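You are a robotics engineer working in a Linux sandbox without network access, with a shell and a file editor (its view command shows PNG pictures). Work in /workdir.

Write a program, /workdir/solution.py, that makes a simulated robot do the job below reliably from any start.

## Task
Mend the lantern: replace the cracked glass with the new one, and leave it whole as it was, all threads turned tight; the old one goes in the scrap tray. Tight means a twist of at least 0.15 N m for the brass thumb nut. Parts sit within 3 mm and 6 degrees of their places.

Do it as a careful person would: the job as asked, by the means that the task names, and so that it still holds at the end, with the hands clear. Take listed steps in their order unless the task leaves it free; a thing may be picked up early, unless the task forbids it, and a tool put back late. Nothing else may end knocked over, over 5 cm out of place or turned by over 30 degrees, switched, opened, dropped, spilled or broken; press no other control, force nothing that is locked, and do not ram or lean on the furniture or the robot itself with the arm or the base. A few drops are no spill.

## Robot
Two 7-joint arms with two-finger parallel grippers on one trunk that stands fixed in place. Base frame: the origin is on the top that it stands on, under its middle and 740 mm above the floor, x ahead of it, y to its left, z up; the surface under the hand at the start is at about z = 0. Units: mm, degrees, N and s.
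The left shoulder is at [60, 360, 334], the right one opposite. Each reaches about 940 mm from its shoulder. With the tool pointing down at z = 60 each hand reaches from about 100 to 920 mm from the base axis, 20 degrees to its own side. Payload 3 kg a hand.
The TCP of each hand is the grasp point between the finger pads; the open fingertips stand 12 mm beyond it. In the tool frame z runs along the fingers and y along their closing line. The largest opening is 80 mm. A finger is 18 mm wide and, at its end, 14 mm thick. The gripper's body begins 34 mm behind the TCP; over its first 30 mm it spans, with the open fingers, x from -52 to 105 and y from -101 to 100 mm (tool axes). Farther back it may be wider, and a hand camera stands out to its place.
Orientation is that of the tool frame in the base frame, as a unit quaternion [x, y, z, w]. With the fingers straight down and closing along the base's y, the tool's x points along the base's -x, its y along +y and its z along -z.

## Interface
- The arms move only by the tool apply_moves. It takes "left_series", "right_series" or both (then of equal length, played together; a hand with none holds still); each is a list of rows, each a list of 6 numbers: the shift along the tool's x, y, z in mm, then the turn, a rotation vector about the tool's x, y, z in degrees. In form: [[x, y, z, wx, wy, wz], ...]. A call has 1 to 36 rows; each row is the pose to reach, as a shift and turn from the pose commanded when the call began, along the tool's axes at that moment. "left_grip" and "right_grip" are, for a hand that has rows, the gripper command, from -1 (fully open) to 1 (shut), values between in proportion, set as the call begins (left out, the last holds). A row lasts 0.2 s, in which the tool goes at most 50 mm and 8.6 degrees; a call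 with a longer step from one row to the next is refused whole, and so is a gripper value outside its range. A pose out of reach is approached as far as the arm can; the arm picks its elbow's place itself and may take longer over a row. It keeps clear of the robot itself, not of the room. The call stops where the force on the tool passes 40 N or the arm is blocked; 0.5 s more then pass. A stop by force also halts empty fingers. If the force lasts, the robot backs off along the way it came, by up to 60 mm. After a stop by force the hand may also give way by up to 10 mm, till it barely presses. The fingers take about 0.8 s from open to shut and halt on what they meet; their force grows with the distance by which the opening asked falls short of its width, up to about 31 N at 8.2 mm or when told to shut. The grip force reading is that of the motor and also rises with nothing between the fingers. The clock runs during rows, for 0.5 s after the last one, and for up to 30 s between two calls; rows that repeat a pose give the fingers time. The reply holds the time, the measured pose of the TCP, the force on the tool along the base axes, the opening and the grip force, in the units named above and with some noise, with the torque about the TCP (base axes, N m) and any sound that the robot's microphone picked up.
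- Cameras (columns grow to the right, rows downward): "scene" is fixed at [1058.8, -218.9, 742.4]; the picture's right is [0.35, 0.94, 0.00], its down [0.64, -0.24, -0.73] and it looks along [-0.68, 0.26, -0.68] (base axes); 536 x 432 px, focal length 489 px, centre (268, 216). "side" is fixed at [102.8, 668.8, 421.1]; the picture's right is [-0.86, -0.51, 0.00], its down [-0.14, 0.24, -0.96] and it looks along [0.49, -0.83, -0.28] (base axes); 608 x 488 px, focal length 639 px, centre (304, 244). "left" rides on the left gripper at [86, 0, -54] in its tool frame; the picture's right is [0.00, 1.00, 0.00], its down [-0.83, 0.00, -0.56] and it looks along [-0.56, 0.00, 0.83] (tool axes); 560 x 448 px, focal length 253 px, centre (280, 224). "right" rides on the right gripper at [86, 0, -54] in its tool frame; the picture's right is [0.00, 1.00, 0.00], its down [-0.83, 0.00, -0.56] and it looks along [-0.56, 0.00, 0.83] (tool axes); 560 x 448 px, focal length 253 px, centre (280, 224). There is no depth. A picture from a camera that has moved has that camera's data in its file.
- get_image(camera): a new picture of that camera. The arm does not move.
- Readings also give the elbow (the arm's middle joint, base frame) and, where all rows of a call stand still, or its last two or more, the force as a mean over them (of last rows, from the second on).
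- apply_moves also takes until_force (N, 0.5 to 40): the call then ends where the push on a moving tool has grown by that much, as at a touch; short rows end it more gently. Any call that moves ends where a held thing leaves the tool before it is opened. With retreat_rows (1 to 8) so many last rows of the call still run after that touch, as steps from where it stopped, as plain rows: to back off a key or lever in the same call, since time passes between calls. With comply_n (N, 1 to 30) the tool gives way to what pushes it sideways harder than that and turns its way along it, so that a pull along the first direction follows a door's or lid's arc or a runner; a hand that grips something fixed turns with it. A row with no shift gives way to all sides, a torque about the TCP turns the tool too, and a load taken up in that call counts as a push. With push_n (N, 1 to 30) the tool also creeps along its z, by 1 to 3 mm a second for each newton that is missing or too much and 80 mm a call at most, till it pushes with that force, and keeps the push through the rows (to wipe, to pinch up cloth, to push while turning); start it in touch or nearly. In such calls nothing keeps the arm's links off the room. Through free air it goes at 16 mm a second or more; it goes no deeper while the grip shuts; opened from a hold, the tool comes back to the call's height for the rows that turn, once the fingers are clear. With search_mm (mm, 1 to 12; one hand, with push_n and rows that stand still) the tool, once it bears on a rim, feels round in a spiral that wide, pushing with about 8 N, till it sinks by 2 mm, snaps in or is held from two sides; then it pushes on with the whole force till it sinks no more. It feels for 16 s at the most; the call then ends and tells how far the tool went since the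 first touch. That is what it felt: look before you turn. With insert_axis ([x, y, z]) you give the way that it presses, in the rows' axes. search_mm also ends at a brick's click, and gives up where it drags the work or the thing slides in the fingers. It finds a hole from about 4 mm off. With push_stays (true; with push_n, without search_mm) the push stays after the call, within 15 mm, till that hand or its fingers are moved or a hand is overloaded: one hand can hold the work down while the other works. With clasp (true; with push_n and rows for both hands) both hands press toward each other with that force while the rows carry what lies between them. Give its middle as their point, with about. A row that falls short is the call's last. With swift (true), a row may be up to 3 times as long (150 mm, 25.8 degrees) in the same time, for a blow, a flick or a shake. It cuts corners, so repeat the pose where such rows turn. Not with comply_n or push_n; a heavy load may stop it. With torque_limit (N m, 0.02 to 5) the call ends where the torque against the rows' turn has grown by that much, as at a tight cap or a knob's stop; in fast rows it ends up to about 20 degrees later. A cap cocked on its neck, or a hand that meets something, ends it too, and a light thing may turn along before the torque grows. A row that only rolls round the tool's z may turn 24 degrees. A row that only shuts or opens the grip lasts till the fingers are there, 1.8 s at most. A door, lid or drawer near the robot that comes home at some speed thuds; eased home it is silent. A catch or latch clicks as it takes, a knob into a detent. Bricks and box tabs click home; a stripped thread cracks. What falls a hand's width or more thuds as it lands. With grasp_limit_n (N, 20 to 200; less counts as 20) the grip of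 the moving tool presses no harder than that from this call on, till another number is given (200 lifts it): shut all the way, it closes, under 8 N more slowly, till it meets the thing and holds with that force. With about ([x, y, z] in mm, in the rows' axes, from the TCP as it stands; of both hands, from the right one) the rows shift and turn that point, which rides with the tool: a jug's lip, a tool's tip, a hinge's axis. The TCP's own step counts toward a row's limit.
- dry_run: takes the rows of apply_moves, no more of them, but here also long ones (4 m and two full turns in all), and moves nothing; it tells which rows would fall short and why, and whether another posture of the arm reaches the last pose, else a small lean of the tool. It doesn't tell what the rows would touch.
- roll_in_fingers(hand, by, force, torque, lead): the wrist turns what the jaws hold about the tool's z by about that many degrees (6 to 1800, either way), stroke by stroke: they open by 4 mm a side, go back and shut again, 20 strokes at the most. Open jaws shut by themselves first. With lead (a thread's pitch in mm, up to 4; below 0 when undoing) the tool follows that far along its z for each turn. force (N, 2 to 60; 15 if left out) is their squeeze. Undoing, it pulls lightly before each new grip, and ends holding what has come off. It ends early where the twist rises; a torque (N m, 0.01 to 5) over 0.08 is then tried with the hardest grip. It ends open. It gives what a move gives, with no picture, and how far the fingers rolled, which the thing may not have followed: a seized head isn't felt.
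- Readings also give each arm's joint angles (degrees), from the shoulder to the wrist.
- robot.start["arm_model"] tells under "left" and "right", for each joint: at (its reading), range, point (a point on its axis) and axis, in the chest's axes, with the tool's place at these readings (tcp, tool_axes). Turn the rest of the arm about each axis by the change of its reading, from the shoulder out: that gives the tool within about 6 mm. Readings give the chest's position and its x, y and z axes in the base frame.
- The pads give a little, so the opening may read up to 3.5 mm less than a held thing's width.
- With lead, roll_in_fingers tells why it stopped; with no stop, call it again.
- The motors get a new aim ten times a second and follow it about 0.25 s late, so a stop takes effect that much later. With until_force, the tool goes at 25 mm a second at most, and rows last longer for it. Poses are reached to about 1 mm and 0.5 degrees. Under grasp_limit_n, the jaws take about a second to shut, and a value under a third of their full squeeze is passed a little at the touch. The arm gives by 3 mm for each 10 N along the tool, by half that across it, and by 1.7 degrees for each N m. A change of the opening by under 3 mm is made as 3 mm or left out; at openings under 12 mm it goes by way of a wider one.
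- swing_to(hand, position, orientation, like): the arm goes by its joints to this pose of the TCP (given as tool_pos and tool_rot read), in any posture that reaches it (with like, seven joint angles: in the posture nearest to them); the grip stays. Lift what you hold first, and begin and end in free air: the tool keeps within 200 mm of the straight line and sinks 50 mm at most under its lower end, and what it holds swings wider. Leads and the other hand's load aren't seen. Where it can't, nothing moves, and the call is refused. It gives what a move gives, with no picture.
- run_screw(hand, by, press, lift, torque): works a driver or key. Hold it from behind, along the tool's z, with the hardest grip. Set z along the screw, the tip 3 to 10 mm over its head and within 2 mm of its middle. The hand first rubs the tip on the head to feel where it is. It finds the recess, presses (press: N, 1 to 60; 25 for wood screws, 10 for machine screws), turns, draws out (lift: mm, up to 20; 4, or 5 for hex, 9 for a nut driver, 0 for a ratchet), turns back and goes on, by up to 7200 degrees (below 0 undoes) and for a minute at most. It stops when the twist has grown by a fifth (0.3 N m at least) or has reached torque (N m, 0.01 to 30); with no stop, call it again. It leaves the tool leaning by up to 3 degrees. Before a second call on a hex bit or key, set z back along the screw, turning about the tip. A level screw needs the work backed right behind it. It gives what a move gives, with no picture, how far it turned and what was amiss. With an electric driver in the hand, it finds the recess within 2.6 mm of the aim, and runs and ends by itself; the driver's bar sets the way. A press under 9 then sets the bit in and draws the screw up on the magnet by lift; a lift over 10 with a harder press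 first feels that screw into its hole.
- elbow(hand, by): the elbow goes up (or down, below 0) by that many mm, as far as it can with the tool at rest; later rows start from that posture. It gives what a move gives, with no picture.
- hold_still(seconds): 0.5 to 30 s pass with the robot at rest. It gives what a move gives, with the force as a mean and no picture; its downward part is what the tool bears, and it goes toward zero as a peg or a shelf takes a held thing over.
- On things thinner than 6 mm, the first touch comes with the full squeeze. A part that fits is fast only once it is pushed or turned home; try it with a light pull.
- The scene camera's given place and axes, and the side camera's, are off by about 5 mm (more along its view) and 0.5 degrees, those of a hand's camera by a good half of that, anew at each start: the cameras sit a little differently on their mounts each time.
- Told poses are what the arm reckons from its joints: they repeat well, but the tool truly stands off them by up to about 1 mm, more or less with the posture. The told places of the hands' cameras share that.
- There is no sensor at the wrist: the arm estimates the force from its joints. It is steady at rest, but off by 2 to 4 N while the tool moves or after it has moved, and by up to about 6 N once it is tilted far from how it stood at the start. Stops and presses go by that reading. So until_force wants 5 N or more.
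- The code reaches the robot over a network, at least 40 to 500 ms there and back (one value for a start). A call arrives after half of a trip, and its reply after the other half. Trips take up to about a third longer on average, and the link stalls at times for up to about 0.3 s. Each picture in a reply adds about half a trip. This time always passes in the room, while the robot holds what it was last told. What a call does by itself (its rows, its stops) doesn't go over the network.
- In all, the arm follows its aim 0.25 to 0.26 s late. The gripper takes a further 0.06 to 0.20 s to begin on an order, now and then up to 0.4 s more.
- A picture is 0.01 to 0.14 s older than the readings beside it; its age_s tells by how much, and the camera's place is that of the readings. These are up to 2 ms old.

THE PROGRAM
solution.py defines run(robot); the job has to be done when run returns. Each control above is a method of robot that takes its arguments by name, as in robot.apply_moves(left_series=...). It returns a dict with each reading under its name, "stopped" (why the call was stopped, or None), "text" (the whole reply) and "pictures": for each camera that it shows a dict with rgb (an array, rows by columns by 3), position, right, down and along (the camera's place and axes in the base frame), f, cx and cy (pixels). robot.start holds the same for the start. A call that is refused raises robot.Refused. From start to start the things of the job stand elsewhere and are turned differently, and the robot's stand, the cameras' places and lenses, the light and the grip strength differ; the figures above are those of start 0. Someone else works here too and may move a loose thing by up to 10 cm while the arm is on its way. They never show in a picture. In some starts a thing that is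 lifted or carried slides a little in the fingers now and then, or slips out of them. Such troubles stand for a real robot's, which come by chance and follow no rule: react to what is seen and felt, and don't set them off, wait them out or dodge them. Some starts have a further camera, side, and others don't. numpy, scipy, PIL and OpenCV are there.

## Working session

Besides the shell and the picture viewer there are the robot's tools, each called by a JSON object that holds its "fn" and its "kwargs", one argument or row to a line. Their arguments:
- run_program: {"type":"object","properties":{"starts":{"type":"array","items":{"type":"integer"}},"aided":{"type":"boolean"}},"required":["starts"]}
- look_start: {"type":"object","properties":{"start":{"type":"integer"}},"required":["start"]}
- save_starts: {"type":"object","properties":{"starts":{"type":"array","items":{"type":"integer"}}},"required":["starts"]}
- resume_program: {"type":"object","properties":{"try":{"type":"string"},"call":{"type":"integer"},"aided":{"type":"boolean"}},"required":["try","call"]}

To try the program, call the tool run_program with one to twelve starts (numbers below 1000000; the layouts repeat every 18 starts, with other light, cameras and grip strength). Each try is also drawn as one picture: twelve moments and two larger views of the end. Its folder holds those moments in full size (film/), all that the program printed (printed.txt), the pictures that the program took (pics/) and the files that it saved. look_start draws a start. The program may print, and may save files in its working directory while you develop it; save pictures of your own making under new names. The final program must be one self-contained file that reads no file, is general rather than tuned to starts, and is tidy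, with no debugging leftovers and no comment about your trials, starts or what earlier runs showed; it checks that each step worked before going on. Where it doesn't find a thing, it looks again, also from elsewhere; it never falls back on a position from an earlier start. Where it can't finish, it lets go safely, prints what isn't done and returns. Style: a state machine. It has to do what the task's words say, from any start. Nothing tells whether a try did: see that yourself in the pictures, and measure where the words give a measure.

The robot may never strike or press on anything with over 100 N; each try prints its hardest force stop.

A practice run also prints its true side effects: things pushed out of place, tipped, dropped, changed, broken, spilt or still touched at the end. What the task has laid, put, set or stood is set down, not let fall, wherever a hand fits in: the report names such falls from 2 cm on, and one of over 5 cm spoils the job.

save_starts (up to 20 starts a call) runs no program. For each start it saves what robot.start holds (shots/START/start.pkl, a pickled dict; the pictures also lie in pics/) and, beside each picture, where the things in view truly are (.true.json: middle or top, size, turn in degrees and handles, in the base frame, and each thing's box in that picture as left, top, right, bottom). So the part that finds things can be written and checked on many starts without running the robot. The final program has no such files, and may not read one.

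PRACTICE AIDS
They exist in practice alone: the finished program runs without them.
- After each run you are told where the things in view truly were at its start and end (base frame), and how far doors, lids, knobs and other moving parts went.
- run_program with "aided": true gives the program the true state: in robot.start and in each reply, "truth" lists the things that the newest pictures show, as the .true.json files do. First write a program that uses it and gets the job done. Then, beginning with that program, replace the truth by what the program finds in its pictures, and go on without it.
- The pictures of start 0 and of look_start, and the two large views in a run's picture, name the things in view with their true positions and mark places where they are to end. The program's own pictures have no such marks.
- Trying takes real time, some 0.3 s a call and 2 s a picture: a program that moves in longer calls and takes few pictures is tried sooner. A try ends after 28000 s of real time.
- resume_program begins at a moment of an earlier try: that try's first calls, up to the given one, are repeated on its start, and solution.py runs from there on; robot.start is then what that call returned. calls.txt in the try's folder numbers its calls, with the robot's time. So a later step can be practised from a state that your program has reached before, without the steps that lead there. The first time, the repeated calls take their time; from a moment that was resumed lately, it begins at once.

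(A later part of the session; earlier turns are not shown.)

```bash
cd /workdir; cat dev/p3_arm.py; grep -n "class TableMap" -A 62 dev/p2_find.py
```

```text
# ---------------------------------------------------------------------------------- clearance

# What stands in the room: a rectangle widened by a radius.  Its top rises from front to back; it is so deep under that.
Block = namedtuple("Block", "pose half_x half_y radius front back deep", defaults=[1000.0])


def post(place, radius, top, deep=1000.0):
    return Block(Pose.upright(at_height(place, 0)), 0.0, 0.0, radius, top, top, deep)


def wall(start, end, radius, top):
    pose = Pose.upright(at_height((start + end) / 2, 0), bearing(end - start))
    return Block(pose, length(end - start) / 2, 0.0, radius, top, top)


def tray_blocks(pose):
    corners = pose(np.array([(-1, -1, 0), (1, -1, 0), (1, 1, 0), (-1, 1, 0)]) * (*TRAY_SIZE, 0) / 2)
    return [wall(corners[i - 1], corners[i], 2.5, TRAY_H) for i in range(4)]


def leaflet_blocks(pose):
    """The leaning sheet, and the space between its ribs: under it and behind it."""
    width, depth, height = LEAFLET_SIZE
    behind = pose * Pose.upright((0, depth / 2 + RIB_BACK / 2, 0), 180.0)
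    return [Block(pose, width / 2, depth / 2, 12.0, 10.0, height, 35.0),
            Block(pose, RIB_OFFSET, depth / 2, 12.0, 10.0, height),
            Block(behind, RIB_OFFSET, RIB_BACK / 2, 8.0, 10.0, height / 2)]


def level_discs(places, radius):
    return np.c_[places, np.full(len(places), radius)][:, None]


def lowered(pose, discs):
    """Discs (x, y, z, radius) that lie across a pose's z, as level ones that reach as low."""
    sag = discs[:, 3:] * np.sin(np.radians(pose.tilt))
    return np.c_[pose(discs[:, :3]) - sag * UP, discs[:, 3]]


def lift_needed(discs, blocks, margin, under=False):
    """How far level discs must rise to clear the blocks; below 0 where they do.  With under, small ones may pass beneath."""
    floor = np.full(discs.shape[:-1], -1000.0)
    reach = discs[..., 3] + margin
    for block in blocks:
        local, ends = block.pose.inverse()(discs[..., :3]), (-block.half_y, block.half_y + 1e-3)
        near = length((abs(local[..., :2]) - [block.half_x, block.half_y]).clip(0)) < block.radius + reach
        if under:
            bottom = np.interp(local[..., 1] - reach, ends, (block.front, block.back)) - block.deep
            near &= (discs[..., 2] + 35.0 > bottom) | (discs[..., 3] > 40.0)
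        floor = np.where(near, np.maximum(floor, np.interp(local[..., 1] + reach, ends, (block.front, block.back))), floor)
    return (floor + 0.6 * margin - discs[..., 2]).max(-1)


# The hand as discs in the tool's frame: body, back, camera and wrist.
HAND = np.array([(x, y, -34, 18) for x in (-14, 14) for y in np.linspace(-84, 84, 8)]
                + [(-36, -10, -41, 16), (-36, 10, -41, 16)]
                + [(48, 0, -34, 22), (74, 0, -34, 22), (88, 0, -46, 22), (80, 0, -70, 26)]
                + [(x, y, z, 26) for x in (-22, 22) for y in (-76, -25, 25, 76) for z in (-75, -120)] + [(0, 0, -165, 50)], float)


def fingers(opening):
    return np.array([(x, side * (opening / 2 + out), z, radius) for side in (-1, 1)
                     for x, out, z, radius in ((-2.5, 7, 12, 7.5), (2.5, 7, 12, 7.5), (0, 12, -10, 10), (0, 22, -10, 10))])


def off_table(pose, opening):
    return lowered(pose, fingers(opening))[:, 2].min() > 1.5 and lowered(pose, HAND)[:, 2].min() > 8.0


def straddles(pose, opening, blocks):
    """Whether one of some blocks would come between the fingers."""
    gap = np.array([(0, y, 12, 6) for y in np.linspace(-opening / 2, opening / 2, 7)])
    return lift_needed(lowered(pose, gap), blocks, 0.0) > 0


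# ---------------------------------------------------------------------------------- the arms

class Trouble(Exception):
    """A step did not work."""


class OutOfSight(Trouble):
    """The lantern or the tray has to be looked for again."""


def line(start, end, step, turn_step=7.5):
    """Poses along the straight way from a pose (left out) to another."""
    shift = end.place - start.place
    rotation = Rotation.from_matrix(end.axes @ start.axes.T).as_rotvec(degrees=True)
    count = int(max(length(shift) / step, length(rotation) / turn_step)) + 1
    return [Pose(start.place + t * shift, turn(t * rotation) @ start.axes) for t in np.arange(1, count + 1) / count]


class Arm:
    """One arm with its hand and camera.  The aim is the pose last commanded."""
    UPPER_ARM, FOREARM, WRIST_BACK, WRIST_UP, EYE = 326.6, 392.8, 88.0, 207.0, (86.0, 0.0, -54.0)
    MAX_ROWS, WIDE, MARGIN, SLIDE, CRUISE = 36, 80.0, 14.0, 9.0, 260.0
    DETOURS = ((0, 0), (-90, 0), (90, 0), (0, -90), (0, 90), (-180, 0), (0, -180), (0, 180))

    def __init__(self, robot, readings, side):
        self.robot, self.readings, self.side = robot, readings, side
        self.outward = 1.0 if side == "left" else -1.0
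        model = readings["arm_model"][side]
        self.shoulder = Pose(readings["chest position"], np.array(readings["chest axes"]).T)(model["point"][1])
        self.roll_range = model["range"][6]
        self.camera, self.aim, self.load, self.parked = Camera(), self.pose, None, None
        self.aside = self.polar(self.aim.place)[1] + 20 * self.outward

    def reading(self, name):
        return np.array(self.readings[f"{self.side}_{name}"], float)

    @property
    def pose(self):
        return Pose(self.reading("tool_pos"), Rotation.from_quat(self.reading("tool_rot")).as_matrix())

    @property
    def opening(self):
        return float(self.reading("grip_width"))

    def polar(self, place):
        """Distance and direction of a place from the shoulder, seen from above."""
        offset = at_height(place, 0) - at_height(self.shoulder, 0)
        return float(length(offset)), float(bearing(offset))

    def out_at(self, distance, direction, z):
        return at_height(self.shoulder + distance * heading(direction), z)

    def kept_out(self, place):
        """A place, moved out from the shoulder so far that the elbow does not go back, where no camera sees the room."""
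        distance, direction = self.polar(place)
        return self.out_at(max(distance, np.interp(place[2], (150, 240, 450), (320, 380, 450))), direction, place[2])

    def roll(self, pose):
        """About what the last joint reads at a pose."""
        middle = np.mean(self.roll_range)
        return middle + wrap(self.outward * (pose.yaw - self.polar(pose.place)[1]) - middle)

    def wrist(self, pose):
        """About where the forearm ends: behind the hand, and set off toward the shoulder."""
        up, back = -pose.axes[:, 2], -heading(self.polar(pose.place)[1])
        return pose.place + self.WRIST_UP * up + self.WRIST_BACK * (back - (back @ up) / (1 + up[2]) * (up + UP))

    def spans(self, pose, slack=0.0):
        """Whether a pose lies in the arm's range, the rest of the robot left aside.  Poses on the way get some slack."""
        spare = max(3.0, (180.0 - pose.tilt - slack) / 2)
        return (self.polar(pose.place)[0] > 270 - 2 * slack
                and 220 - slack < length(self.wrist(pose) - self.shoulder) < 700 + slack
                and self.roll_range[0] + spare < self.roll(pose) < self.roll_range[1] - spare)

    def serves(self, place):
        return 290 < self.polar(place)[0] < 750

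    def limbs(self, whole):
        """The arm's fixed column or all of it, as it hides things in pictures."""
        foot, elbow, wrist = at_height(self.shoulder, 40), self.reading("elbow"), self.wrist(self.pose)
        limbs = [(foot - [30, 0, 0], foot, 95), (at_height(foot, 100), self.shoulder, 80)]
        if whole:
            limbs += [(self.shoulder, elbow, 80), (elbow, wrist, 70), (wrist, self.pose([0, 0, -60]), 90)]
        return limbs

    def discs(self, pose, opening, slide=0.0, slim=False):
        """The underside of hand, forearm and load at a pose, if the load slides down by so much."""
        wrist = self.wrist(pose)
        span = length(self.shoulder - wrist)
        along = (self.shoulder - wrist) / span
        across = (UP - along * along[2]) / length(along[:2])
        cosine = np.clip((self.FOREARM ** 2 + span ** 2 - self.UPPER_ARM ** 2) / (2 * self.FOREARM * span), -1, 1)
        forearm, sideways = cosine * along + np.sqrt(1 - cosine ** 2) * across, np.cross(along, across)
        limb = [wrist + out * forearm + aside * sideways - 62 * UP
                for out in np.linspace(0, self.FOREARM, 6) for aside in ((-75, 0, 75) if out < 170 and not slim else (0,))]
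        discs = [lowered(pose, np.r_[fingers(opening), HAND]), level_discs(limb, 55.0)[:, 0]]
        if self.load:
            discs.append(lowered((pose * self.load.held).raised(-slide), self.load.discs))
        return np.concatenate(discs)

    def rows(self, poses):
        rows, last = [], np.zeros(3)
        for pose in poses:
            step = self.aim.inverse() * pose
            rotation = Rotation.from_matrix(step.axes).as_rotvec(degrees=True)
            other_way = rotation * (1 - 360.0 / max(length(rotation), 1e-9))
            last = min(rotation, other_way, key=lambda way: length(way - last))
            rows.append([round(float(value), 3) + 0.0 for value in np.r_[step.place, last]])
        return rows

    def call(self, control, **arguments):
        try:
            reply = getattr(self.robot, control)(**arguments)
        except self.robot.Refused as refusal:
            raise Trouble(f"{control} was refused: {refusal}") from refusal
        self.readings.update(reply)
        return reply

    def reaches(self, poses):
        """How many of the poses, one after the other, the robot itself finds in reach and clear of its body."""
        try:
            text = self.robot.dry_run(**{f"{self.side}_series": self.rows(poses)})["text"]
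        except self.robot.Refused:
            return 0
        short = re.search(r"fall short: row (\d+)", text)
        return len(poses) if "every row is in reach" in text else int(short[1]) - 1 if short else 0

    def play(self, poses, opening=None, **options):
        """Sends the tool through poses.  Tells whether a limit given in the options ended the move."""
        self.parked, feeling = None, bool(options)
        if opening is not None:
            options[f"{self.side}_grip"] = float(np.clip(1 - 2 * opening / self.WIDE, -1, 1))
        for first in range(0, len(poses), self.MAX_ROWS):
            batch = poses[first:first + self.MAX_ROWS]
            reply = self.call("apply_moves", **{f"{self.side}_series": self.rows(batch)}, **options)
            miss = batch[-1].inverse() * self.pose
            astray = length(miss.place) > 8.0 or np.degrees(Rotation.from_matrix(miss.axes).magnitude()) > 4.0
            self.aim = self.pose if reply["stopped"] or astray or "push_n" in options else batch[-1]
            slipped = "left the tool" in str(reply["stopped"])
            if self.load and (slipped or not self.load.fits(self.opening)):
                part, self.load = self.load, None
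                part.lose(self.pose.place)
                raise Trouble(f"the {part.name} left the fingers")
            if reply["stopped"] and feeling and not slipped:
                return True
            if reply["stopped"] or (astray and not feeling):
                raise Trouble(f"the {self.side} arm did not get there: {reply['stopped'] or 'out of reach'}")
        return False

    def grip(self, opening):
        self.play([self.aim], opening)

    def move(self, goal, step=25.0):
        self.play(line(self.aim, goal, step) + [goal])

    def settle(self, goal):
        """Moves to a pose in free air, and corrects for what the arm falls short."""
        for _ in range(3):
            self.aim = self.pose
            self.move(goal, 15.0)
            if length(self.pose.place - goal.place) < 0.35:
                break

    def feel_to(self, goal, step, force):
        """Moves to a pose unless it meets something, and tells whether it did."""
        return self.play(line(self.aim, goal, step), until_force=force)

    def feel(self, rise, step, force):
        return self.feel_to(self.aim.raised(rise), step, force)

    def rolled(self, yaw, step=23.5):
        """Poses that only roll the hand from its aim to a yaw."""
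        angle = wrap(self.aim.yaw - yaw)
        count = int(abs(angle) / step) + 1
        return [self.aim.turned(angle * t * UP) for t in np.arange(1, count + 1) / count]

    def route(self, goal, blocks, opening, detour, rolling):
        """Poses from the aim to a goal: round the shoulder, and over the blocks with a margin.

        The detour goes outward and sideways; rolling is the stretch of the way in which the hand rolls.
        A load is carried no higher than it has to be; an empty hand keeps over the height of loose parts if it can,
        but one that leans rises only as it comes upright.
        """
        start, step = self.aim, 15.0 if self.load else 36.0
        (r0, a0), (r1, a1) = self.polar(start.place), self.polar(goal.place)
        roll = self.outward * (self.roll(goal) - self.roll(start))
        leans = [Rotation.from_matrix(Pose.downward(p.place, p.yaw).axes.T @ p.axes).as_rotvec(degrees=True)
                 for p in (start, goal)]
        way = np.hypot(abs(r1 - r0) + np.pi * abs(detour[0]), np.radians(abs(a1 - a0)) * max(r0, r1) + np.pi * abs(detour[1]))
        t = np.linspace(0, 1, int(max(way / step, (abs(a1 - a0 + roll) + length(leans[1] - leans[0])) / 8.0)) + 2)
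        radii = r0 + t * (r1 - r0) + detour[0] * np.sin(np.pi * t)
        angles = a0 + t * (a1 - a0) + np.degrees(detour[1] / max(r0, r1)) * np.sin(np.pi * t)
        yaws = start.yaw + angles - a0 + roll * np.interp(t, rolling, (0, 1))
        level = np.clip(0.0 if self.load else self.CRUISE, *sorted([start.place[2], goal.place[2]]))
        heights = np.minimum(np.linspace(start.place[2] if length(leans[0]) > 15 else level, level, len(t)), level)
        poses = [Pose.downward(self.out_at(radius, angle, z), yaw).turned(lean)
                 for radius, angle, z, yaw, lean in zip(radii, angles, heights, yaws, np.linspace(*leans, len(t)))]
        discs = np.array([self.discs(pose, opening, self.SLIDE) for pose in poses])
        lifts = np.maximum(lift_needed(discs, blocks, self.MARGIN), 8.0 - discs[..., 2].min(-1))
        lifts = ndimage.maximum_filter1d(lifts.clip(0), 3)
        lifts = np.minimum(np.maximum.accumulate(lifts), np.maximum.accumulate(lifts[::-1])[::-1])
        path = [start]
        for pose in [pose.raised(lift) for pose, lift in zip(poses, lifts)] + [goal]:
            rise = pose.place[2] - path[-1].place[2]
            if abs(rise) > 10.0:
                corner = path[-1].raised(rise) if rise > 0 else pose.raised(-rise)
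                path += line(path[-1], corner, 1.3 * step, 8.3) + [corner]
            path += line(path[-1], pose, 1.3 * step, 8.3)
        return path[1:] + [goal]

    def plan(self, poses, blocks, opening, cost):
        """The cheapest way to the first of some poses from which the others can be reached too, or None."""
        if not all(self.spans(pose) for pose in poses):
            return None
        far = length(poses[0].place[:2] - self.aim.place[:2]) > 80
        even = [(detour, (0, 1)) for detour in self.DETOURS[:None if far else 1]]
        uneven = [(detour, rolling) for detour in self.DETOURS[:5] for rolling in ((0, 0.5), (0.5, 1))]
        for ways in (even, uneven):
            paths = [self.route(poses[0], blocks, opening, *way) for way in ways]
            for path in sorted((path for path in paths if all(self.spans(pose, 15.0) for pose in path[2:])), key=cost)[:4]:
                chosen = np.unique(np.linspace(0, len(path) - 1, self.MAX_ROWS - len(poses)).round().astype(int))
                reached = self.reaches([path[i] for i in chosen] + poses)
                if reached >= len(chosen) - 2:
                    return path if reached == len(chosen) + len(poses) else None
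        return None

    def parkings(self, target):
        """Poses in which this arm leaves a place to the other, the best first.  The last is off to its side.

        For a place close by, it stands in line with it: the shoulder's bulges then do not point toward it.
        """
        distance, toward = self.polar(target)
        stands = [(angle, radius, z) for angle, radius, z in ((wrap(toward + 180), 600, 500), (toward, 500, 700))
                  if distance < 300 and -60 < self.outward * angle < 115]
        return [Pose.downward(self.out_at(radius, angle, z), angle) for angle, radius, z in stands + [(self.aside, 430, 400)]]

    def elbow_sway(self):
        """How far the elbow stands beside the upright plane through shoulder and wrist."""
        return float(abs((self.reading("elbow") - self.shoulder) @ unit(np.cross(self.wrist(self.pose) - self.shoulder, UP))))

    def raise_elbow(self):
        """Brings the elbow back up where it has drifted aside: the clearances count on that."""
        if self.elbow_sway() > 110.0:
            with suppress(Trouble):
                self.call("elbow", hand=self.side, by=300.0)

    def park(self, pose):
        posture = [float(-self.outward * pose.yaw), 0.0, 0.0, 100.0, 0.0, 70.0, 0.0]
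        self.call("swing_to", hand=self.side, position=pose.place.tolist(),
                  orientation=Rotation.from_matrix(pose.axes).as_quat().tolist(), like=posture)
        self.aim, self.parked = self.pose, pose
228:class TableMap:
229-    """Where two views or more show bare table, and how far places are from its edge.  The robot's feet stand on it too."""
230-    REACH, STEP = 650.0, 5.0
231-
232-    def __init__(self, views, centre, feet):
233-        self.centre, self.corner, self.feet, self.votes = centre, centre[:2] - self.REACH, feet, 0
234-        self.wood = self.to_edge = None
235-        self.add(views)
236-
237-    def add(self, views):
238-        places = grid(self.centre, self.REACH, self.STEP)
239-        side = int(round(np.sqrt(len(places))))
240-        for view in views:
241-            self.votes += ndimage.uniform_filter(share([view], "is wood", places[:, None])[0].reshape(side, side), 5) > 0.55
242-        self.wood = ndimage.binary_opening(self.votes >= 2, iterations=3)
243-        labels, count = ndimage.label(self.wood)
244-        if count:
245-            self.wood = labels == np.bincount(labels[self.wood]).argmax()
246-        hull, cells = np.zeros((side, side), np.uint8), np.r_[np.argwhere(self.wood), self.cells(self.feet)]
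247-        cv2.fillConvexPoly(hull, cv2.convexHull(cells[:, ::-1].astype(np.int32)), 1)
248-        self.to_edge = ndimage.distance_transform_edt(np.pad(hull, 1))[1:-1, 1:-1] * self.STEP
249-
250-    def cells(self, places):
251-        return np.round((np.asarray(places)[..., :2] - self.corner) / self.STEP).astype(int)
252-
253-    def lookup(self, table, places):
254-        cells = self.cells(places).clip(0, len(table) - 1)
255-        return table[cells[..., 0], cells[..., 1]]
256-
257-    def edge_distance(self, places):
258-        return self.lookup(self.to_edge, places)
259-
260-    def bare(self, places):
261-        return self.lookup(self.wood, places)
262-
```

```bash
cd /workdir; cat dev/p0_head.py; cat dev/p9_dev.py; cat dev/sn.py; cat /tmp/t2.py; cat dev/f.sh
```

```text
"""Mend the lantern: nuts off, roof off, old glass to the tray, new glass in, roof on, nuts tight.

Lengths are in mm and angles in degrees, in the base frame unless said otherwise.  The "yaw" of a
hand that points down is the direction in which its camera looks.
"""
import copy
import re
from collections import Counter, namedtuple
from contextlib import suppress
from enum import Enum
from itertools import islice, product

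import cv2
import numpy as np
from scipy import ndimage
from scipy.spatial.transform import Rotation

# The parts.  A part's own frame has its origin in the middle of its underside.
FOOT_R, FOOT_EDGE, FOOT_H = 70.8, 10.0, 18.0
SEAT_R, SEAT_TOP, CANDLE_R, CANDLE_TOP = 33.0, 26.0, 18.0, 76.0
ROD_OFFSET, ROD_R, COLLAR_R, COLLAR_TOP, THREAD_TOP, ROD_TOP = 55.0, 3.0, 7.8, 128.0, 137.0, 142.0
ROOF_R, ROOF_T, ROOF_HOLE_R, CHIMNEY_R, CHIMNEY_TOP, ROOF_H = 70.8, 3.0, 4.1, 14.0, 47.0, 65.0
NUT_R, NUT_H, NUT_HOLE_R, COUNTERSINK_R = 12.6, 12.0, 3.1, 4.0
NUT_SEAT = COLLAR_TOP + ROOF_T
GLASS_R, GLASS_BORE_R, GLASS_H, GLASS_BANDS = 28.0, 24.3, 110.0, ((15.0, 20.0), (91.4, 96.4))
TRAY_SIZE, TRAY_FLOOR, TRAY_H = (150.0, 130.0), 4.0, 35.0
LEAFLET_SIZE, RIB_OFFSET, RIB_BACK = (420.0, 148.0, 265.0), 126.0, 33.0
MAST = ((0.0, 0.0, 20.0), (-140.0, 0.0, 750.0), 45.0)

UP = np.array([0.0, 0.0, 1.0])


# ---------------------------------------------------------------------------------- geometry

def wrap(angle):
    return (angle + 180.0) % 360.0 - 180.0


def heading(angle):
    """Level unit vector(s) at the given angle(s)."""
    a = np.radians(angle)
    return np.stack([np.cos(a), np.sin(a), np.zeros_like(a)], -1)


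def bearing(vector):
    return np.degrees(np.arctan2(vector[..., 1], vector[..., 0]))


def length(vector):
    return np.linalg.norm(vector, axis=-1)


def unit(vector):
    return vector / np.maximum(length(vector), 1e-9)[..., None]


def dot(first, second):
    return (first * second).sum(-1, keepdims=True)


def at_height(point, z):
    return np.array([point[0], point[1], z], float)


def turn(rotation_vector):
    return Rotation.from_rotvec(rotation_vector, degrees=True).as_matrix()


def ring(radius, z, count, centre=(0.0, 0.0)):
    return at_height(centre, z) + radius * heading(np.arange(count) * 360.0 / count)


def grid(centre, reach, step):
    """Points of a level square grid about a centre."""
    ticks = np.arange(-reach, reach + step / 2, step)
    x, y = np.meshgrid(ticks + centre[0], ticks + centre[1], indexing="ij")
    return np.stack([x.ravel(), y.ravel(), np.zeros(x.size)], -1)


class Pose:
    """A place and an orientation."""

    def __init__(self, place, axes=None):
        self.place = np.array(place, float)
        self.axes = np.eye(3) if axes is None else np.array(axes, float)

    @staticmethod
    def upright(place, yaw=0.0):
        return Pose(place, turn(yaw * UP))

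    @staticmethod
    def tipped(place, axis):
        """The pose whose z is tipped over onto an axis."""
        return Pose(place, turn(np.degrees(np.arccos(np.clip(axis[2], -1, 1))) * unit(np.cross(UP, axis))))

    @staticmethod
    def downward(place, yaw, lean=0.0):
        """The pose of a hand that points down.  A lean over 0 raises its camera."""
        return Pose(place, turn(yaw * UP) @ np.diag([-1.0, 1.0, -1.0]) @ turn((0, lean, 0)))

    def __call__(self, points):
        return np.asarray(points) @ self.axes.T + self.place

    def __mul__(self, other):
        return Pose(self(other.place), self.axes @ other.axes)

    def inverse(self):
        return Pose(-self.place @ self.axes, self.axes.T)

    def shifted(self, by):
        return Pose(self.place + by, self.axes)

    def raised(self, by):
        return self.shifted(by * UP)

    def backed(self, by):
        return self.shifted(-by * self.axes[:, 2])

    def turned(self, rotation_vector):
        """Turned about its own axes."""
        return Pose(self.place, self.axes @ turn(rotation_vector))

    @property
    def yaw(self):
        return float(bearing(self.axes[:, 1]) - 90.0)

    @property
    def tilt(self):
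        return float(np.degrees(np.arccos(np.clip(self.axes[2, 2], -1, 1))))



# ===== development wrapper (never part of the final program)
import pickle, time as _time, traceback
np.set_printoptions(precision=1, suppress=True, linewidth=250)
_LOG = open('dev.txt', 'w'); _J = [None]; _N = [0]; _VIEWS = []
def log(*a):
    j = _J[0]; print(f"[{_N[0]} t{j.readings['time_s'] if j else 0}]", *a, file=_LOG, flush=True)
def truth(*names):
    t = _J[0].readings.get('truth') or []
    return ' | '.join(f"{x['name'][-9:]} {x.get('centre')} y{x.get('yaw')} t{x.get('tilt')}" for x in t if any(n in x['name'] for n in names))
def sway(h, r):
    a = [a for a in _J[0].arms if a.side == h][0]; P = Pose(r[h+'_tool_pos'], Rotation.from_quat(r[h+'_tool_rot']).as_matrix())
    return (np.array(r[h+'_elbow']) - a.shoulder) @ unit(np.cross(a.wrist(P) - a.shoulder, UP))
class _R:
    def __init__(s, r): s.r = r; s.start = r.start; s.Refused = r.Refused; s.dry = s.drops = 0; s.rng = np.random.default_rng(int(r.start['pictures']['scene']['rgb'].sum()) if 'scene' in r.start.get('pictures', {}) else 1)
    def dropping(s, k):
        j = _J[0]; h = 'left' if 'left_series' in k else 'right'; arm = [a for a in j.arms if a.side == h][0]; rows = k[h+'_series']
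        if not arm.load or len(k) > 1 or len(rows) < 5 or s.drops >= MAXDROPS or not re.search(DROPWHAT, arm.load.name): return None
        if s.rng.random() > (DROP / 3 if arm.load.name == 'nut' else DROP) or j.lantern.place[1] > 200: return None
        n = int(s.rng.integers(1, len(rows))); s.drops += 1
        s.r.apply_moves(**{h+'_series': rows[:n]}); s.r.apply_moves(**{h+'_series': [[0.0]*6]*3, h+'_grip': 1 - (arm.load.span + 9) / 40})
        s.r.apply_moves(**{h+'_series': [[0.0]*6]*3 + [[0, 0, -25.0, 0, 0, 0]]})
        r = s.r.apply_moves(**{h+'_series': [[0.0]*6], h+'_grip': 1.0}); _N[0] += 3
        log('PRINT INJECTED DROP', arm.load.name, r[h+'_tool_pos']); r['stopped'] = 'the held thing left the tool'; return r
    def __getattr__(s, name):
        def f(**k):
            if name == 'dry_run': s.dry += 1
            try: r = s.dropping(k) if name == 'apply_moves' and DROP else None; r = r or getattr(s.r, name)(**k)
            except s.r.Refused as e:
                _N[0] += 1; log('REFUSED', name, e); raise
            _N[0] += 1
            if name == 'dry_run': s.text = r['text']
            if name == 'get_image' and 'truth' in r: _J[0].readings['truth'] = r['truth']
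            if name in ('apply_moves', 'swing_to', 'elbow'):
                h = k.get('hand') or ('left' if 'left_series' in k else 'right')
                P = Pose(r[h+'_tool_pos'], Rotation.from_quat(r[h+'_tool_rot']).as_matrix())
                o = {a: b for a, b in k.items() if 'series' not in a and name != 'swing_to'}
                log('   ', h[0], len(k.get(h+'_series', [])), o or '', P.place, f"y{P.yaw:.1f} tilt{180-P.tilt:.1f} e{sway(h, r):.0f} F{r[h+'_contact_force']} Tz{r[h+'_wrist_torque'][2]} w{r[h+'_grip_width']} g{r[h+'_grasp_force']}", r['stopped'] or '', [l for l in r['text'].split('\n') if 'sound' in l.lower() or 'heard' in l.lower() or 'out of reach' in l] or '')
            return r
        return f
_fit = fit
def best_fit(views, shape, poses, freedom, reach=8.0):
    R = [_fit(views, shape, p, freedom, reach) for p in poses]; k = max(range(len(R)), key=lambda i: (R[i].good, R[i].support))
    log('  best_fit', k, 'of', len(R)); return fit(views, shape, poses[k], freedom, reach)
def fit(views, shape, pose, freedom, reach=8.0, camera=None):
    r = _fit(views, shape, pose, freedom, reach, camera)
    name = [k for k, v in globals().items() if v is shape and k.isupper()] or ['LANTERN']
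    log('  fit', name[0], [getattr(v, 'n', -1) for v in views], r.pose.place, f"y{r.pose.yaw:.1f} t{r.pose.tilt:.1f} d{r.pose.place-pose.place} s{r.support:.2f}", 'ok' if r.good else 'BAD', camera.mount if camera else '',
        truth({'NUT': 'nut', 'NUT_UNDERSIDE': 'nut', 'ROOF': 'roof', 'ROOF_RIM': 'roof', 'GLASS': 'glass', 'LANTERN': 'foot', 'ROD_TIP': 'foot'}.get(name[0], '?')))
    return r
_gor = Job.go_over_rod
def go_over_rod(self, nut, *a):
    r = _gor(self, nut, *a); log('RANGE', np.round(r), self.lantern(nut.seat).round()); return r
Job.go_over_rod = go_over_rod
_reaches = Arm.reaches
def reaches(self, poses):
    n = _reaches(self, poses)
    if n < len(poses):
        m = re.search(r'\(row \d+: (.*?);', self.robot.text); p = poses[n]
        log('   dry', self.side[0], f"{n}/{len(poses)} at {p.place.round()} y{wrap(p.yaw):.0f} roll{self.roll(p):.0f} to {poses[-1].place.round()} y{wrap(poses[-1].yaw):.0f}", m and m[1].replace('the arm would meet', ''))
    return n
Arm.reaches = reaches
_guesses = Workplace.guesses
def guesses(self, part, views, *a, **k):
    r = _guesses(self, part, views, *a, **k)
    log('  guesses', part.name, [v.n for v in views], [f"{part.middle(p)} t{p.tilt:.0f} s{v:.2f}" for p, v in r], truth(part.name.split()[-1])); return r
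Workplace.guesses = guesses
_note = Workplace.note
def note(self, part, pose):
    _note(self, part, pose); log('PRINT noted', part.name, part.where.name, part.middle(part.pose), f'tilt {part.pose.tilt:.0f} axis {bearing(part.pose.axes[:, 2]):.0f}', truth(part.name.split()[-1]))
Workplace.note = note
_view = Workplace.view
def view(self, name):
    v = _view(self, name); v.n = len(_VIEWS)
    _VIEWS.append(dict(n=v.n, call=_N[0], cam=name, jpg=cv2.imencode('.png', v.rgb.astype('u1'))[1], told=(v.told.place, v.told.axes), f=v.focal, c=v.centre, mount=v.camera.mount.copy(), wood=v.camera.wood, limbs=v.limbs,
                       tool=v.tool and (v.tool.place, v.tool.axes), opening=v.opening, load=v.load, truth=self.readings.get('truth'), state=getattr(self, 'now', None)))
    return v
Workplace.view = view
_next = Job.next_state
def next_state(self):
    s, p = _next(self); self.now = (s.name, p and p.name)
    log('STATE', s.name, p and p.name, 'dry', self.robot.dry, f'real {_time.time()-self.t0:.0f} cpu {_time.process_time():.0f}')
    snap = {k: v for k, v in self.__dict__.items() if k not in ('robot', 'readings')}
    try:
        for a in self.arms: a.robot = a.readings = None
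        _SNAPS[_N[0]] = _dump(snap)
    finally:
        for a in self.arms: a.robot, a.readings = self.robot, self.readings
    if STOP_AT and s.name == STOP_AT: return State.DONE, None
    return s, p
Job.next_state = next_state
_SNAPS = {}
_screw = Job.screw_in
def screw_in(self, *a):
    t = _screw(self, *a)
    if t is not None: log('TWIST', round(float(t), 2))
    return t
Job.screw_in = screw_in
def _dump(o):
    import io
    class P(pickle.Pickler):
        def persistent_id(s, x):
            for k, v in globals().items():
                if v is x and (isinstance(x, (type, Shape, Body)) or callable(x)) and getattr(x, '__module__', __name__) == __name__ and not k.startswith('_'): return k
    b = io.BytesIO(); P(b).dump(o); return b.getvalue()
def _load(b):
    import io
    class U(pickle.Unpickler):
        def persistent_load(s, k): return globals()[k]
    return U(io.BytesIO(b)).load()
_print = print
def print(*a, **k):
    if 'file' not in k: log('PRINT', *a)
    _print(*a, **k)
def run(robot):
    r = _R(robot)
    if RESUME:
        _N[0] = RESUME[0]; j = Job.__new__(Job); j.__dict__.update(_load(RESUME[1]))
        j.robot, j.readings = r, dict(robot.start)
        for a in j.arms: a.robot, a.readings = r, j.readings
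    else: j = Job(r)
    j.t0 = _time.time(); _J[0] = j
    try:
        if 'experiment' in globals(): experiment(j)
        else: j.run()
    except Exception:
        log(traceback.format_exc()); _print(traceback.format_exc()[-600:])
    finally:
        pickle.dump(_VIEWS, open('views.pkl', 'wb')); pickle.dump(_SNAPS, open('snaps.pkl', 'wb'))
import sys; sys.path.insert(0,"/workdir/dev")
from vw import *
import io
def snap(run,call):
    class U(pickle.Unpickler):
        def persistent_load(s,k): return globals()[k]
    j=Job.__new__(Job); j.__dict__.update(U(io.BytesIO(pickle.load(open(f'/workdir/runs/{run}/snaps.pkl','rb'))[call])).load()); return j
class Stop(Exception): pass
def offline(j):
    j.readings={f"{a.side}_{k}":v for a in j.arms for k,v in (("grip_width",(a.load.span if a.load else 80.0)),("tool_pos",a.aim.place),("tool_rot",Rotation.from_matrix(a.aim.axes).as_quat()))}
    for a in j.arms: a.readings=j.readings
    return _offline(j)
def _offline(j):
    """dry runs always succeed; the first move raises Stop(path)"""
    for a in j.arms:
        a.reaches=lambda poses:len(poses); a.raise_elbow=lambda:None
        def play(poses,*x,a=a,**k): raise Stop(a.side,poses)
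        a.play=play; a.park=lambda p,a=a:setattr(a,'parked',p)
import sys; sys.path.insert(0,"/workdir/dev")
from sn import *
for s in (421,223,439,403,277,259,205,187,169,151):
    run=f'042_start{s}'; L=[l for l in open(f'/workdir/runs/{run}/dev.txt') if 'STATE PUT_ASIDE cracked' in l]; c=int(L[0].split()[0][1:])
    j=snap(run,c); offline(j); part=j.old; arms=j.arms
    blocks=j.blocks()+[post(j.tray.place,55.,TRAY_FLOOR+GLASS_H)]
    spots=j.free_spots(part,arms,blocks)
    print(s,'leaf',j.leaflet.place.round(),round(j.leaflet.yaw),'roof',j.roof.pose.place[:2].round(),'nuts',[n.pose.place[:2].round() for n in j.nuts])
    print('    ',' '.join(f"{p[0]:.0f},{p[1]:.0f}:{int(j.can_fetch(arms,part,p,blocks,False))}{int(j.can_fetch(arms,part,p,blocks,True))}" for p in spots))
f () { python3 /workdir/dev/lg.py $1 $2 $3 "${4:-.}" | sed -E 's/stopped in row ([0-9]+).*changed.*/STOP\1/; s/ (thumb nut|tern foot|tern roof|ked glass)//g' | cut -c1-${W:-150}; }
```

```bash
cd /workdir; for s in 421 223 439 403 277 259 205 187 169 151; do echo "== $s"; grep -E "RANGE|STATE (UNSCREW|TIGHTEN|SET_NUT)|PRINT" runs/042_start$s/dev.txt | sed -E 's/^\[[0-9]+ t[0-9.]+\] //; s/ dry .*//; s/STATE //; s/ nut$//; s/PRINT //; s/\. / /g; s/\.\]/]/g' | cut -c1-48 | uniq | head -34 | tr '\n' ';'; echo; done; diff /tmp/dev_040/p5_job.py dev/p5_job.py | grep -n -A22 "ranges" | head -60
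```

```text
== 421
UNSCREW;RANGE [-170 -100] [286 357 131];UNSCREW;RANGE [10 50] [210 279 131];PICK_UP: the left arm finds no way;Not done: the cracked glass is not in its place;;
== 223
UNSCREW;RANGE [-170 -100] [286 357 131];UNSCREW;RANGE [11 81] [209 279 131];PICK_UP: the cracked glass does not stand where ;PARK: the left arm cannot rise;SEARCH: the right arm did not get there: stopped;noted cracked glass TABLE [ 340  -201.1   55 ] t;PICK_UP: the left arm finds no way;PUT_ASIDE: the cracked glass left the fingers;noted cracked glass TABLE [ 364.4 -210.1   55 ] ;PICK_UP: the left arm finds no way;Not done: the cracked glass is not in its place;;
== 439
UNSCREW;RANGE [-170 -100] [287 357 131];UNSCREW;RANGE [11 81] [212 278 131];PUT_ASIDE: the nut left the fingers;noted nut TABLE [172.3 120.8   6 ] tilt 0 axis 0;SEAT_ROOF: the roof has slid in the fingers;SET_NUT;RANGE [13 83] [211 274 137];TIGHTEN;RANGE [13 83] [212 275 137];A nut is tight: it bore 0.28 N m.;SET_NUT;SET_NUT: the nut left the fingers;noted nut TABLE [200.8 -52.9   6 ] tilt 0 axis 0;SET_NUT;RANGE [-166  -96] [285 356 137];TIGHTEN;RANGE [-166  -96] [285 355 137];A nut is tight: it bore 0.18 N m.;The lantern is mended, and the cracked glass is ;
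== 403
UNSCREW;RANGE [-170 -100] [286 357 131];UNSCREW;RANGE [10 80] [211 278 131];SET_NUT;RANGE [12 82] [209 275 137];TIGHTEN;RANGE [12 82] [210 276 137];A nut is tight: it bore 0.50 N m.;SET_NUT;SET_NUT: the nut left the fingers;noted nut TABLE [200.4   5.7   6 ] tilt 0 axis 0;SET_NUT;RANGE [-168  -98] [284 354 137];TIGHTEN;RANGE [-168  -98] [285 354 137];A nut is tight: it bore 0.38 N m.;The lantern is mended, and the cracked glass is ;
== 277
UNSCREW;RANGE [-170 -100] [287 357 131];UNSCREW;RANGE [ 9 49] [211 279 131];SET_NUT;RANGE [11 81] [210 275 137];TIGHTEN;RANGE [11 81] [211 275 137];A nut is tight: it bore 0.30 N m.;SET_NUT;RANGE [-167  -97] [286 353 137];TIGHTEN;RANGE [-167  -97] [287 353 137];A nut is tight: it bore 0.31 N m.;The lantern is mended, and the cracked glass is ;
== 259
SURVEY: the right arm did not get there: stopped;UNSCREW;RANGE [-170 -100] [288 356 131];UNSCREW;RANGE [11 81] [211 277 131];SET_NUT;RANGE [15 85] [211 270 137];TIGHTEN;RANGE [14 84] [211 269 137];A nut is tight: it bore 0.45 N m.;SET_NUT;RANGE [-168  -98] [293 346 137];TIGHTEN;RANGE [-167  -97] [293 348 137];A nut is tight: it bore 0.44 N m.;The lantern is mended, and the cracked glass is ;
== 205
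UNSCREW;RANGE [-170 -100] [287 357 131];UNSCREW: the nut left the fingers;noted nut LANTERN [288.3 357.9 143.5] tilt 0 axi;UNSCREW;RANGE [-169  -99] [288 357 137];UNSCREW;RANGE [11 81] [212 279 131];SEAT_GLASS: the new glass has slid in the finger;SEAT_ROOF: the roof has slid in the fingers;SEAT_ROOF: the roof left the fingers;noted roof TABLE [ 394.1 -126.2    1.5] tilt 0 a;SET_NUT;RANGE [12 42] [210 277 137];SET_NUT: the nut does not go into its place;PUT_ASIDE: the nut left the fingers;noted nut TABLE [115.3  89.9   6 ] tilt 0 axis 0;SET_NUT;RANGE [12 52] [211 278 137];RANGE [14 84] [211 272 137];SET_NUT: the nut has slid in the fingers;SET_NUT;SET_NUT: the nut left the fingers;noted nut TABLE [247.9 -87.8   6 ] tilt 0 axis 0;SET_NUT;RANGE [14 84] [211 272 137];TIGHTEN;RANGE [14 84] [210 272 137];A nut is tight: it bore 0.37 N m.;SET_NUT;RANGE [-165  -95] [282 353 137];TIGHTEN;RANGE [-166  -96] [282 353 137];A nut is tight: it bore 0.43 N m.;
== 187
UNSCREW;RANGE [-170 -100] [286 358 131];UNSCREW;RANGE [11 81] [211 280 131];SEAT_ROOF: the right arm finds no way;SEAT_ROOF: the right arm did not get there: stop;SET_NUT;RANGE [10 40] [208 281 137];TIGHTEN;RANGE [10 40] [208 282 137];A nut is tight: it bore 0.30 N m.;SET_NUT;RANGE [-173 -103] [283 358 137];TIGHTEN;RANGE [-172 -102] [283 358 137];A nut is tight: it bore 0.30 N m.;The lantern is mended, and the cracked glass is ;
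== 169
UNSCREW;RANGE [-170 -100] [286 356 131];UNSCREW;RANGE [11 81] [213 277 131];PICK_UP: the nut has moved;SET_NUT;RANGE [13 83] [211 272 137];TIGHTEN;RANGE [13 83] [211 273 137];A nut is tight: it bore 0.40 N m.;SET_NUT;RANGE [-168  -98] [288 351 137];TIGHTEN;RANGE [-170 -100] [289 350 137];A nut is tight: it bore 0.38 N m.;The lantern is mended, and the cracked glass is ;
== 151
UNSCREW;RANGE [-170 -100] [287 357 131];UNSCREW;RANGE [11 51] [211 280 131];SET_NUT;RANGE [11 51] [209 280 137];TIGHTEN;RANGE [11 41] [209 280 137];TIGHTEN: the nut does not get tight;TIGHTEN;RANGE [ 8 38] [205 279 131];TIGHTEN: the nut does not get tight;TIGHTEN;TIGHTEN: the right arm finds no way;TIGHTEN;RANGE [ 5 35] [200 280 131];TIGHTEN: the nut does not get tight;TIGHTEN;TIGHTEN: the right arm finds no way;TIGHTEN;TIGHTEN: the right arm finds no way;TIGHTEN;RANGE [ 2 32] [199 280 131];TIGHTEN: the right arm did not get there: stoppe;TIGHTEN;TIGHTEN: the right arm finds no way;TIGHTEN;Not done: the nut is not tight; the nut is not t;
64:<         for low, high in ranges:
65-<             sweep = np.linspace(low - spare, high + spare, 5)
66-<             stops = [(low, 60.0), (low, 44.0)] + [(yaw, 28.0) for yaw in sweep] + [(yaw, 0.0) for yaw in sweep[::-1]]
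67-<             choices.append([self.over_rod(nut, *stop) for stop in stops])
68:<         return ranges[choices.index(self.go(arm, choices, opening))]
69----
70:>         for creep, (low, high) in product((4.0, 0.0), ranges):
71->             sweep = np.linspace(low - spare, high + spare, 7)
72->             stops = [(yaw, 28.0) for yaw in sweep] + [(yaw, 0.0) for yaw in sweep[::-1]]
73->             choices.append([self.over_rod(nut, low, rise) for rise in (60.0, 44.0)]
74->                            + [self.over_rod(nut, *stop).shifted(creep * nearer) for stop in stops])
75:>         return ranges[choices.index(self.go(arm, choices, opening)) % len(ranges)]
```

```bash
cd /workdir; . dev/f.sh; for s in 259 223; do grep -n -B4 -E "force on the tool|passed 40|blocked" runs/042_start$s/dev.txt | grep -v " dry " | cut -c1-210 | head -12; echo; done
```

```text
70-[83 t44.7]   fit GLASS [4, 5] [ 23.9 197.5   0. ] y0.0 t0.0 d[-1.   0.3  0. ] s0.75 ok  glass [23.0, 198.0, 55.0] y-44.0 t0 | ked glass [247.0, 318.0, 73.0] y-135.0 t0
71-[85 t44.7]     r 21 {'right_grip': -1.0} [285.1  30.1 449.6] y60.0 tilt0.1 e-21 F[0.4, -2.6, 1.6] Tz0.09 w80.1 g0.1  
72-[88 t51.0]     r 14 {'right_grip': -1.0} [173.5  75.7 449.7] y-20.3 tilt0.3 e-68 F[1.7, -0.2, 1.1] Tz-0.08 w80.1 g0.1  
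73-[91 t55.0]     r 24 {'right_grip': -1.0} [380.4 -43.6 449.2] y-220.1 tilt0.2 e17 F[1.9, 0.1, 1.0] Tz0.02 w80.1 g0.1  
74:[94 t61.0]     r 29 {'right_grip': -1.0} [ 506.6 -369.9  449.7] y51.2 tilt1.1 e50 F[-1.1, 2.1, 1.0] Tz0.06 w80.1 g0.1 stopped in row 15 (right hand): the force on the tool passed its limit at 48 N (the readi
75:[94 t65.2] PRINT SURVEY: the right arm did not get there: stopped in row 15 (right hand): the force on the tool passed its limit at 48 N (the readings are from after the stop); the commanded pose is now the 
--
291-[335 t334.3]     r 36  [ 321.6 -116.9   41.6] y67.2 tilt0.4 e15 F[-0.4, -1.6, 0.1] Tz0.02 w22.4 g41.9  
292-[336 t342.1]   fit NUT [46] [ 322.2 -117.1   27.6] y67.2 t0.8 d[ 0.5 -0.1  0.4] s0.93 ok  thumb nut [322.0, -116.0, 34.0] y89.0 t1 | thumb nut [210.0, 279.0, 137.0] y-136.0 t0
293-[337 t342.1]     r 2  [ 321.5 -116.9   43.8] y67.2 tilt0.2 e15 F[0.0, -1.8, 0.1] Tz-0.18 w22.4 g41.5  
294-[338 t343.5]     r 7 {'until_force': 7.0} [ 321.6 -116.1   24. ] y67.2 tilt0.1 e14 F[0.2, 1.0, 1.9] Tz0.11 w22.4 g42.2  
295:[339 t345.6]     r 15 {'until_force': 6.0} [ 321.1 -116.4   14.5] y67.2 tilt0.1 e13 F[-0.7, -1.2, 2.6] Tz0.22 w22.4 g41.9 stopped in row 11 (right hand): the force on the tool changed by as much as was aske

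206-[230 t309.5]     r 32  [ 320.4 -101.6   38.1] y81.2 tilt0.4 e5 F[1.1, 2.5, 1.0] Tz-0.01 w22.6 g32.1  
207-[231 t316.8]   fit NUT [34] [ 320.9 -101.9   23.7] y81.2 t0.6 d[ 0.3 -0.3 -0.3] s0.96 ok  thumb nut [321.0, -103.0, 30.0] y103.0 t1 | thumb nut [210.0, 279.0, 137.0] y-135.0 t0
208-[232 t316.8]     r 2  [ 319.9 -101.5   37.4] y81.1 tilt0.3 e5 F[1.1, 2.5, 0.5] Tz-0.08 w22.6 g32.1  
209-[233 t318.6]     r 5 {'until_force': 7.0} [ 320.4 -101.2   24.8] y81.2 tilt0.3 e5 F[1.2, 2.5, 1.4] Tz-0.01 w22.6 g32.2  
210:[234 t320.4]     r 15 {'until_force': 6.0} [ 320.1 -101.4   14. ] y81.2 tilt0.3 e4 F[0.8, 2.8, 1.3] Tz0.04 w22.6 g31.5 stopped in row 12 (right hand): the force on the tool changed by as much as was asked; 
--
342-[365 t542.0]     r 1  [ 403.2 -116.7   39.7] y71.6 tilt0.6 e43 F[0.9, 1.5, 0.7] Tz-0.1 w22.6 g32.1  
343-[366 t543.0]   fit NUT [55] [ 403.4 -117.8   24.9] y71.6 t0.3 d[-0.  -0.2 -0.2] s1.00 ok  thumb nut [321.0, -102.0, 6.0] y103.0 t0 | thumb nut [404.0, -119.0, 31.0] y-87.0 t1
344-[367 t543.0]     r 2  [ 403.7 -115.9   39.3] y71.6 tilt0.6 e43 F[0.9, 1.6, 0.3] Tz0.03 w22.6 g32.8  
345-[368 t544.8]     r 5 {'until_force': 7.0} [ 403.4 -115.5   25.6] y71.7 tilt0.5 e43 F[0.8, 2.0, 0.4] Tz0.07 w22.6 g31.6  
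346:[369 t546.6]     r 15 {'until_force': 6.0} [ 403.8 -116.2   14.2] y71.6 tilt0.6 e43 F[0.9, 1.4, 1.2] Tz0.13 w22.6 g32.2 stopped in row 11 (right hand): the force on the tool changed by as much as was asked;
--
```

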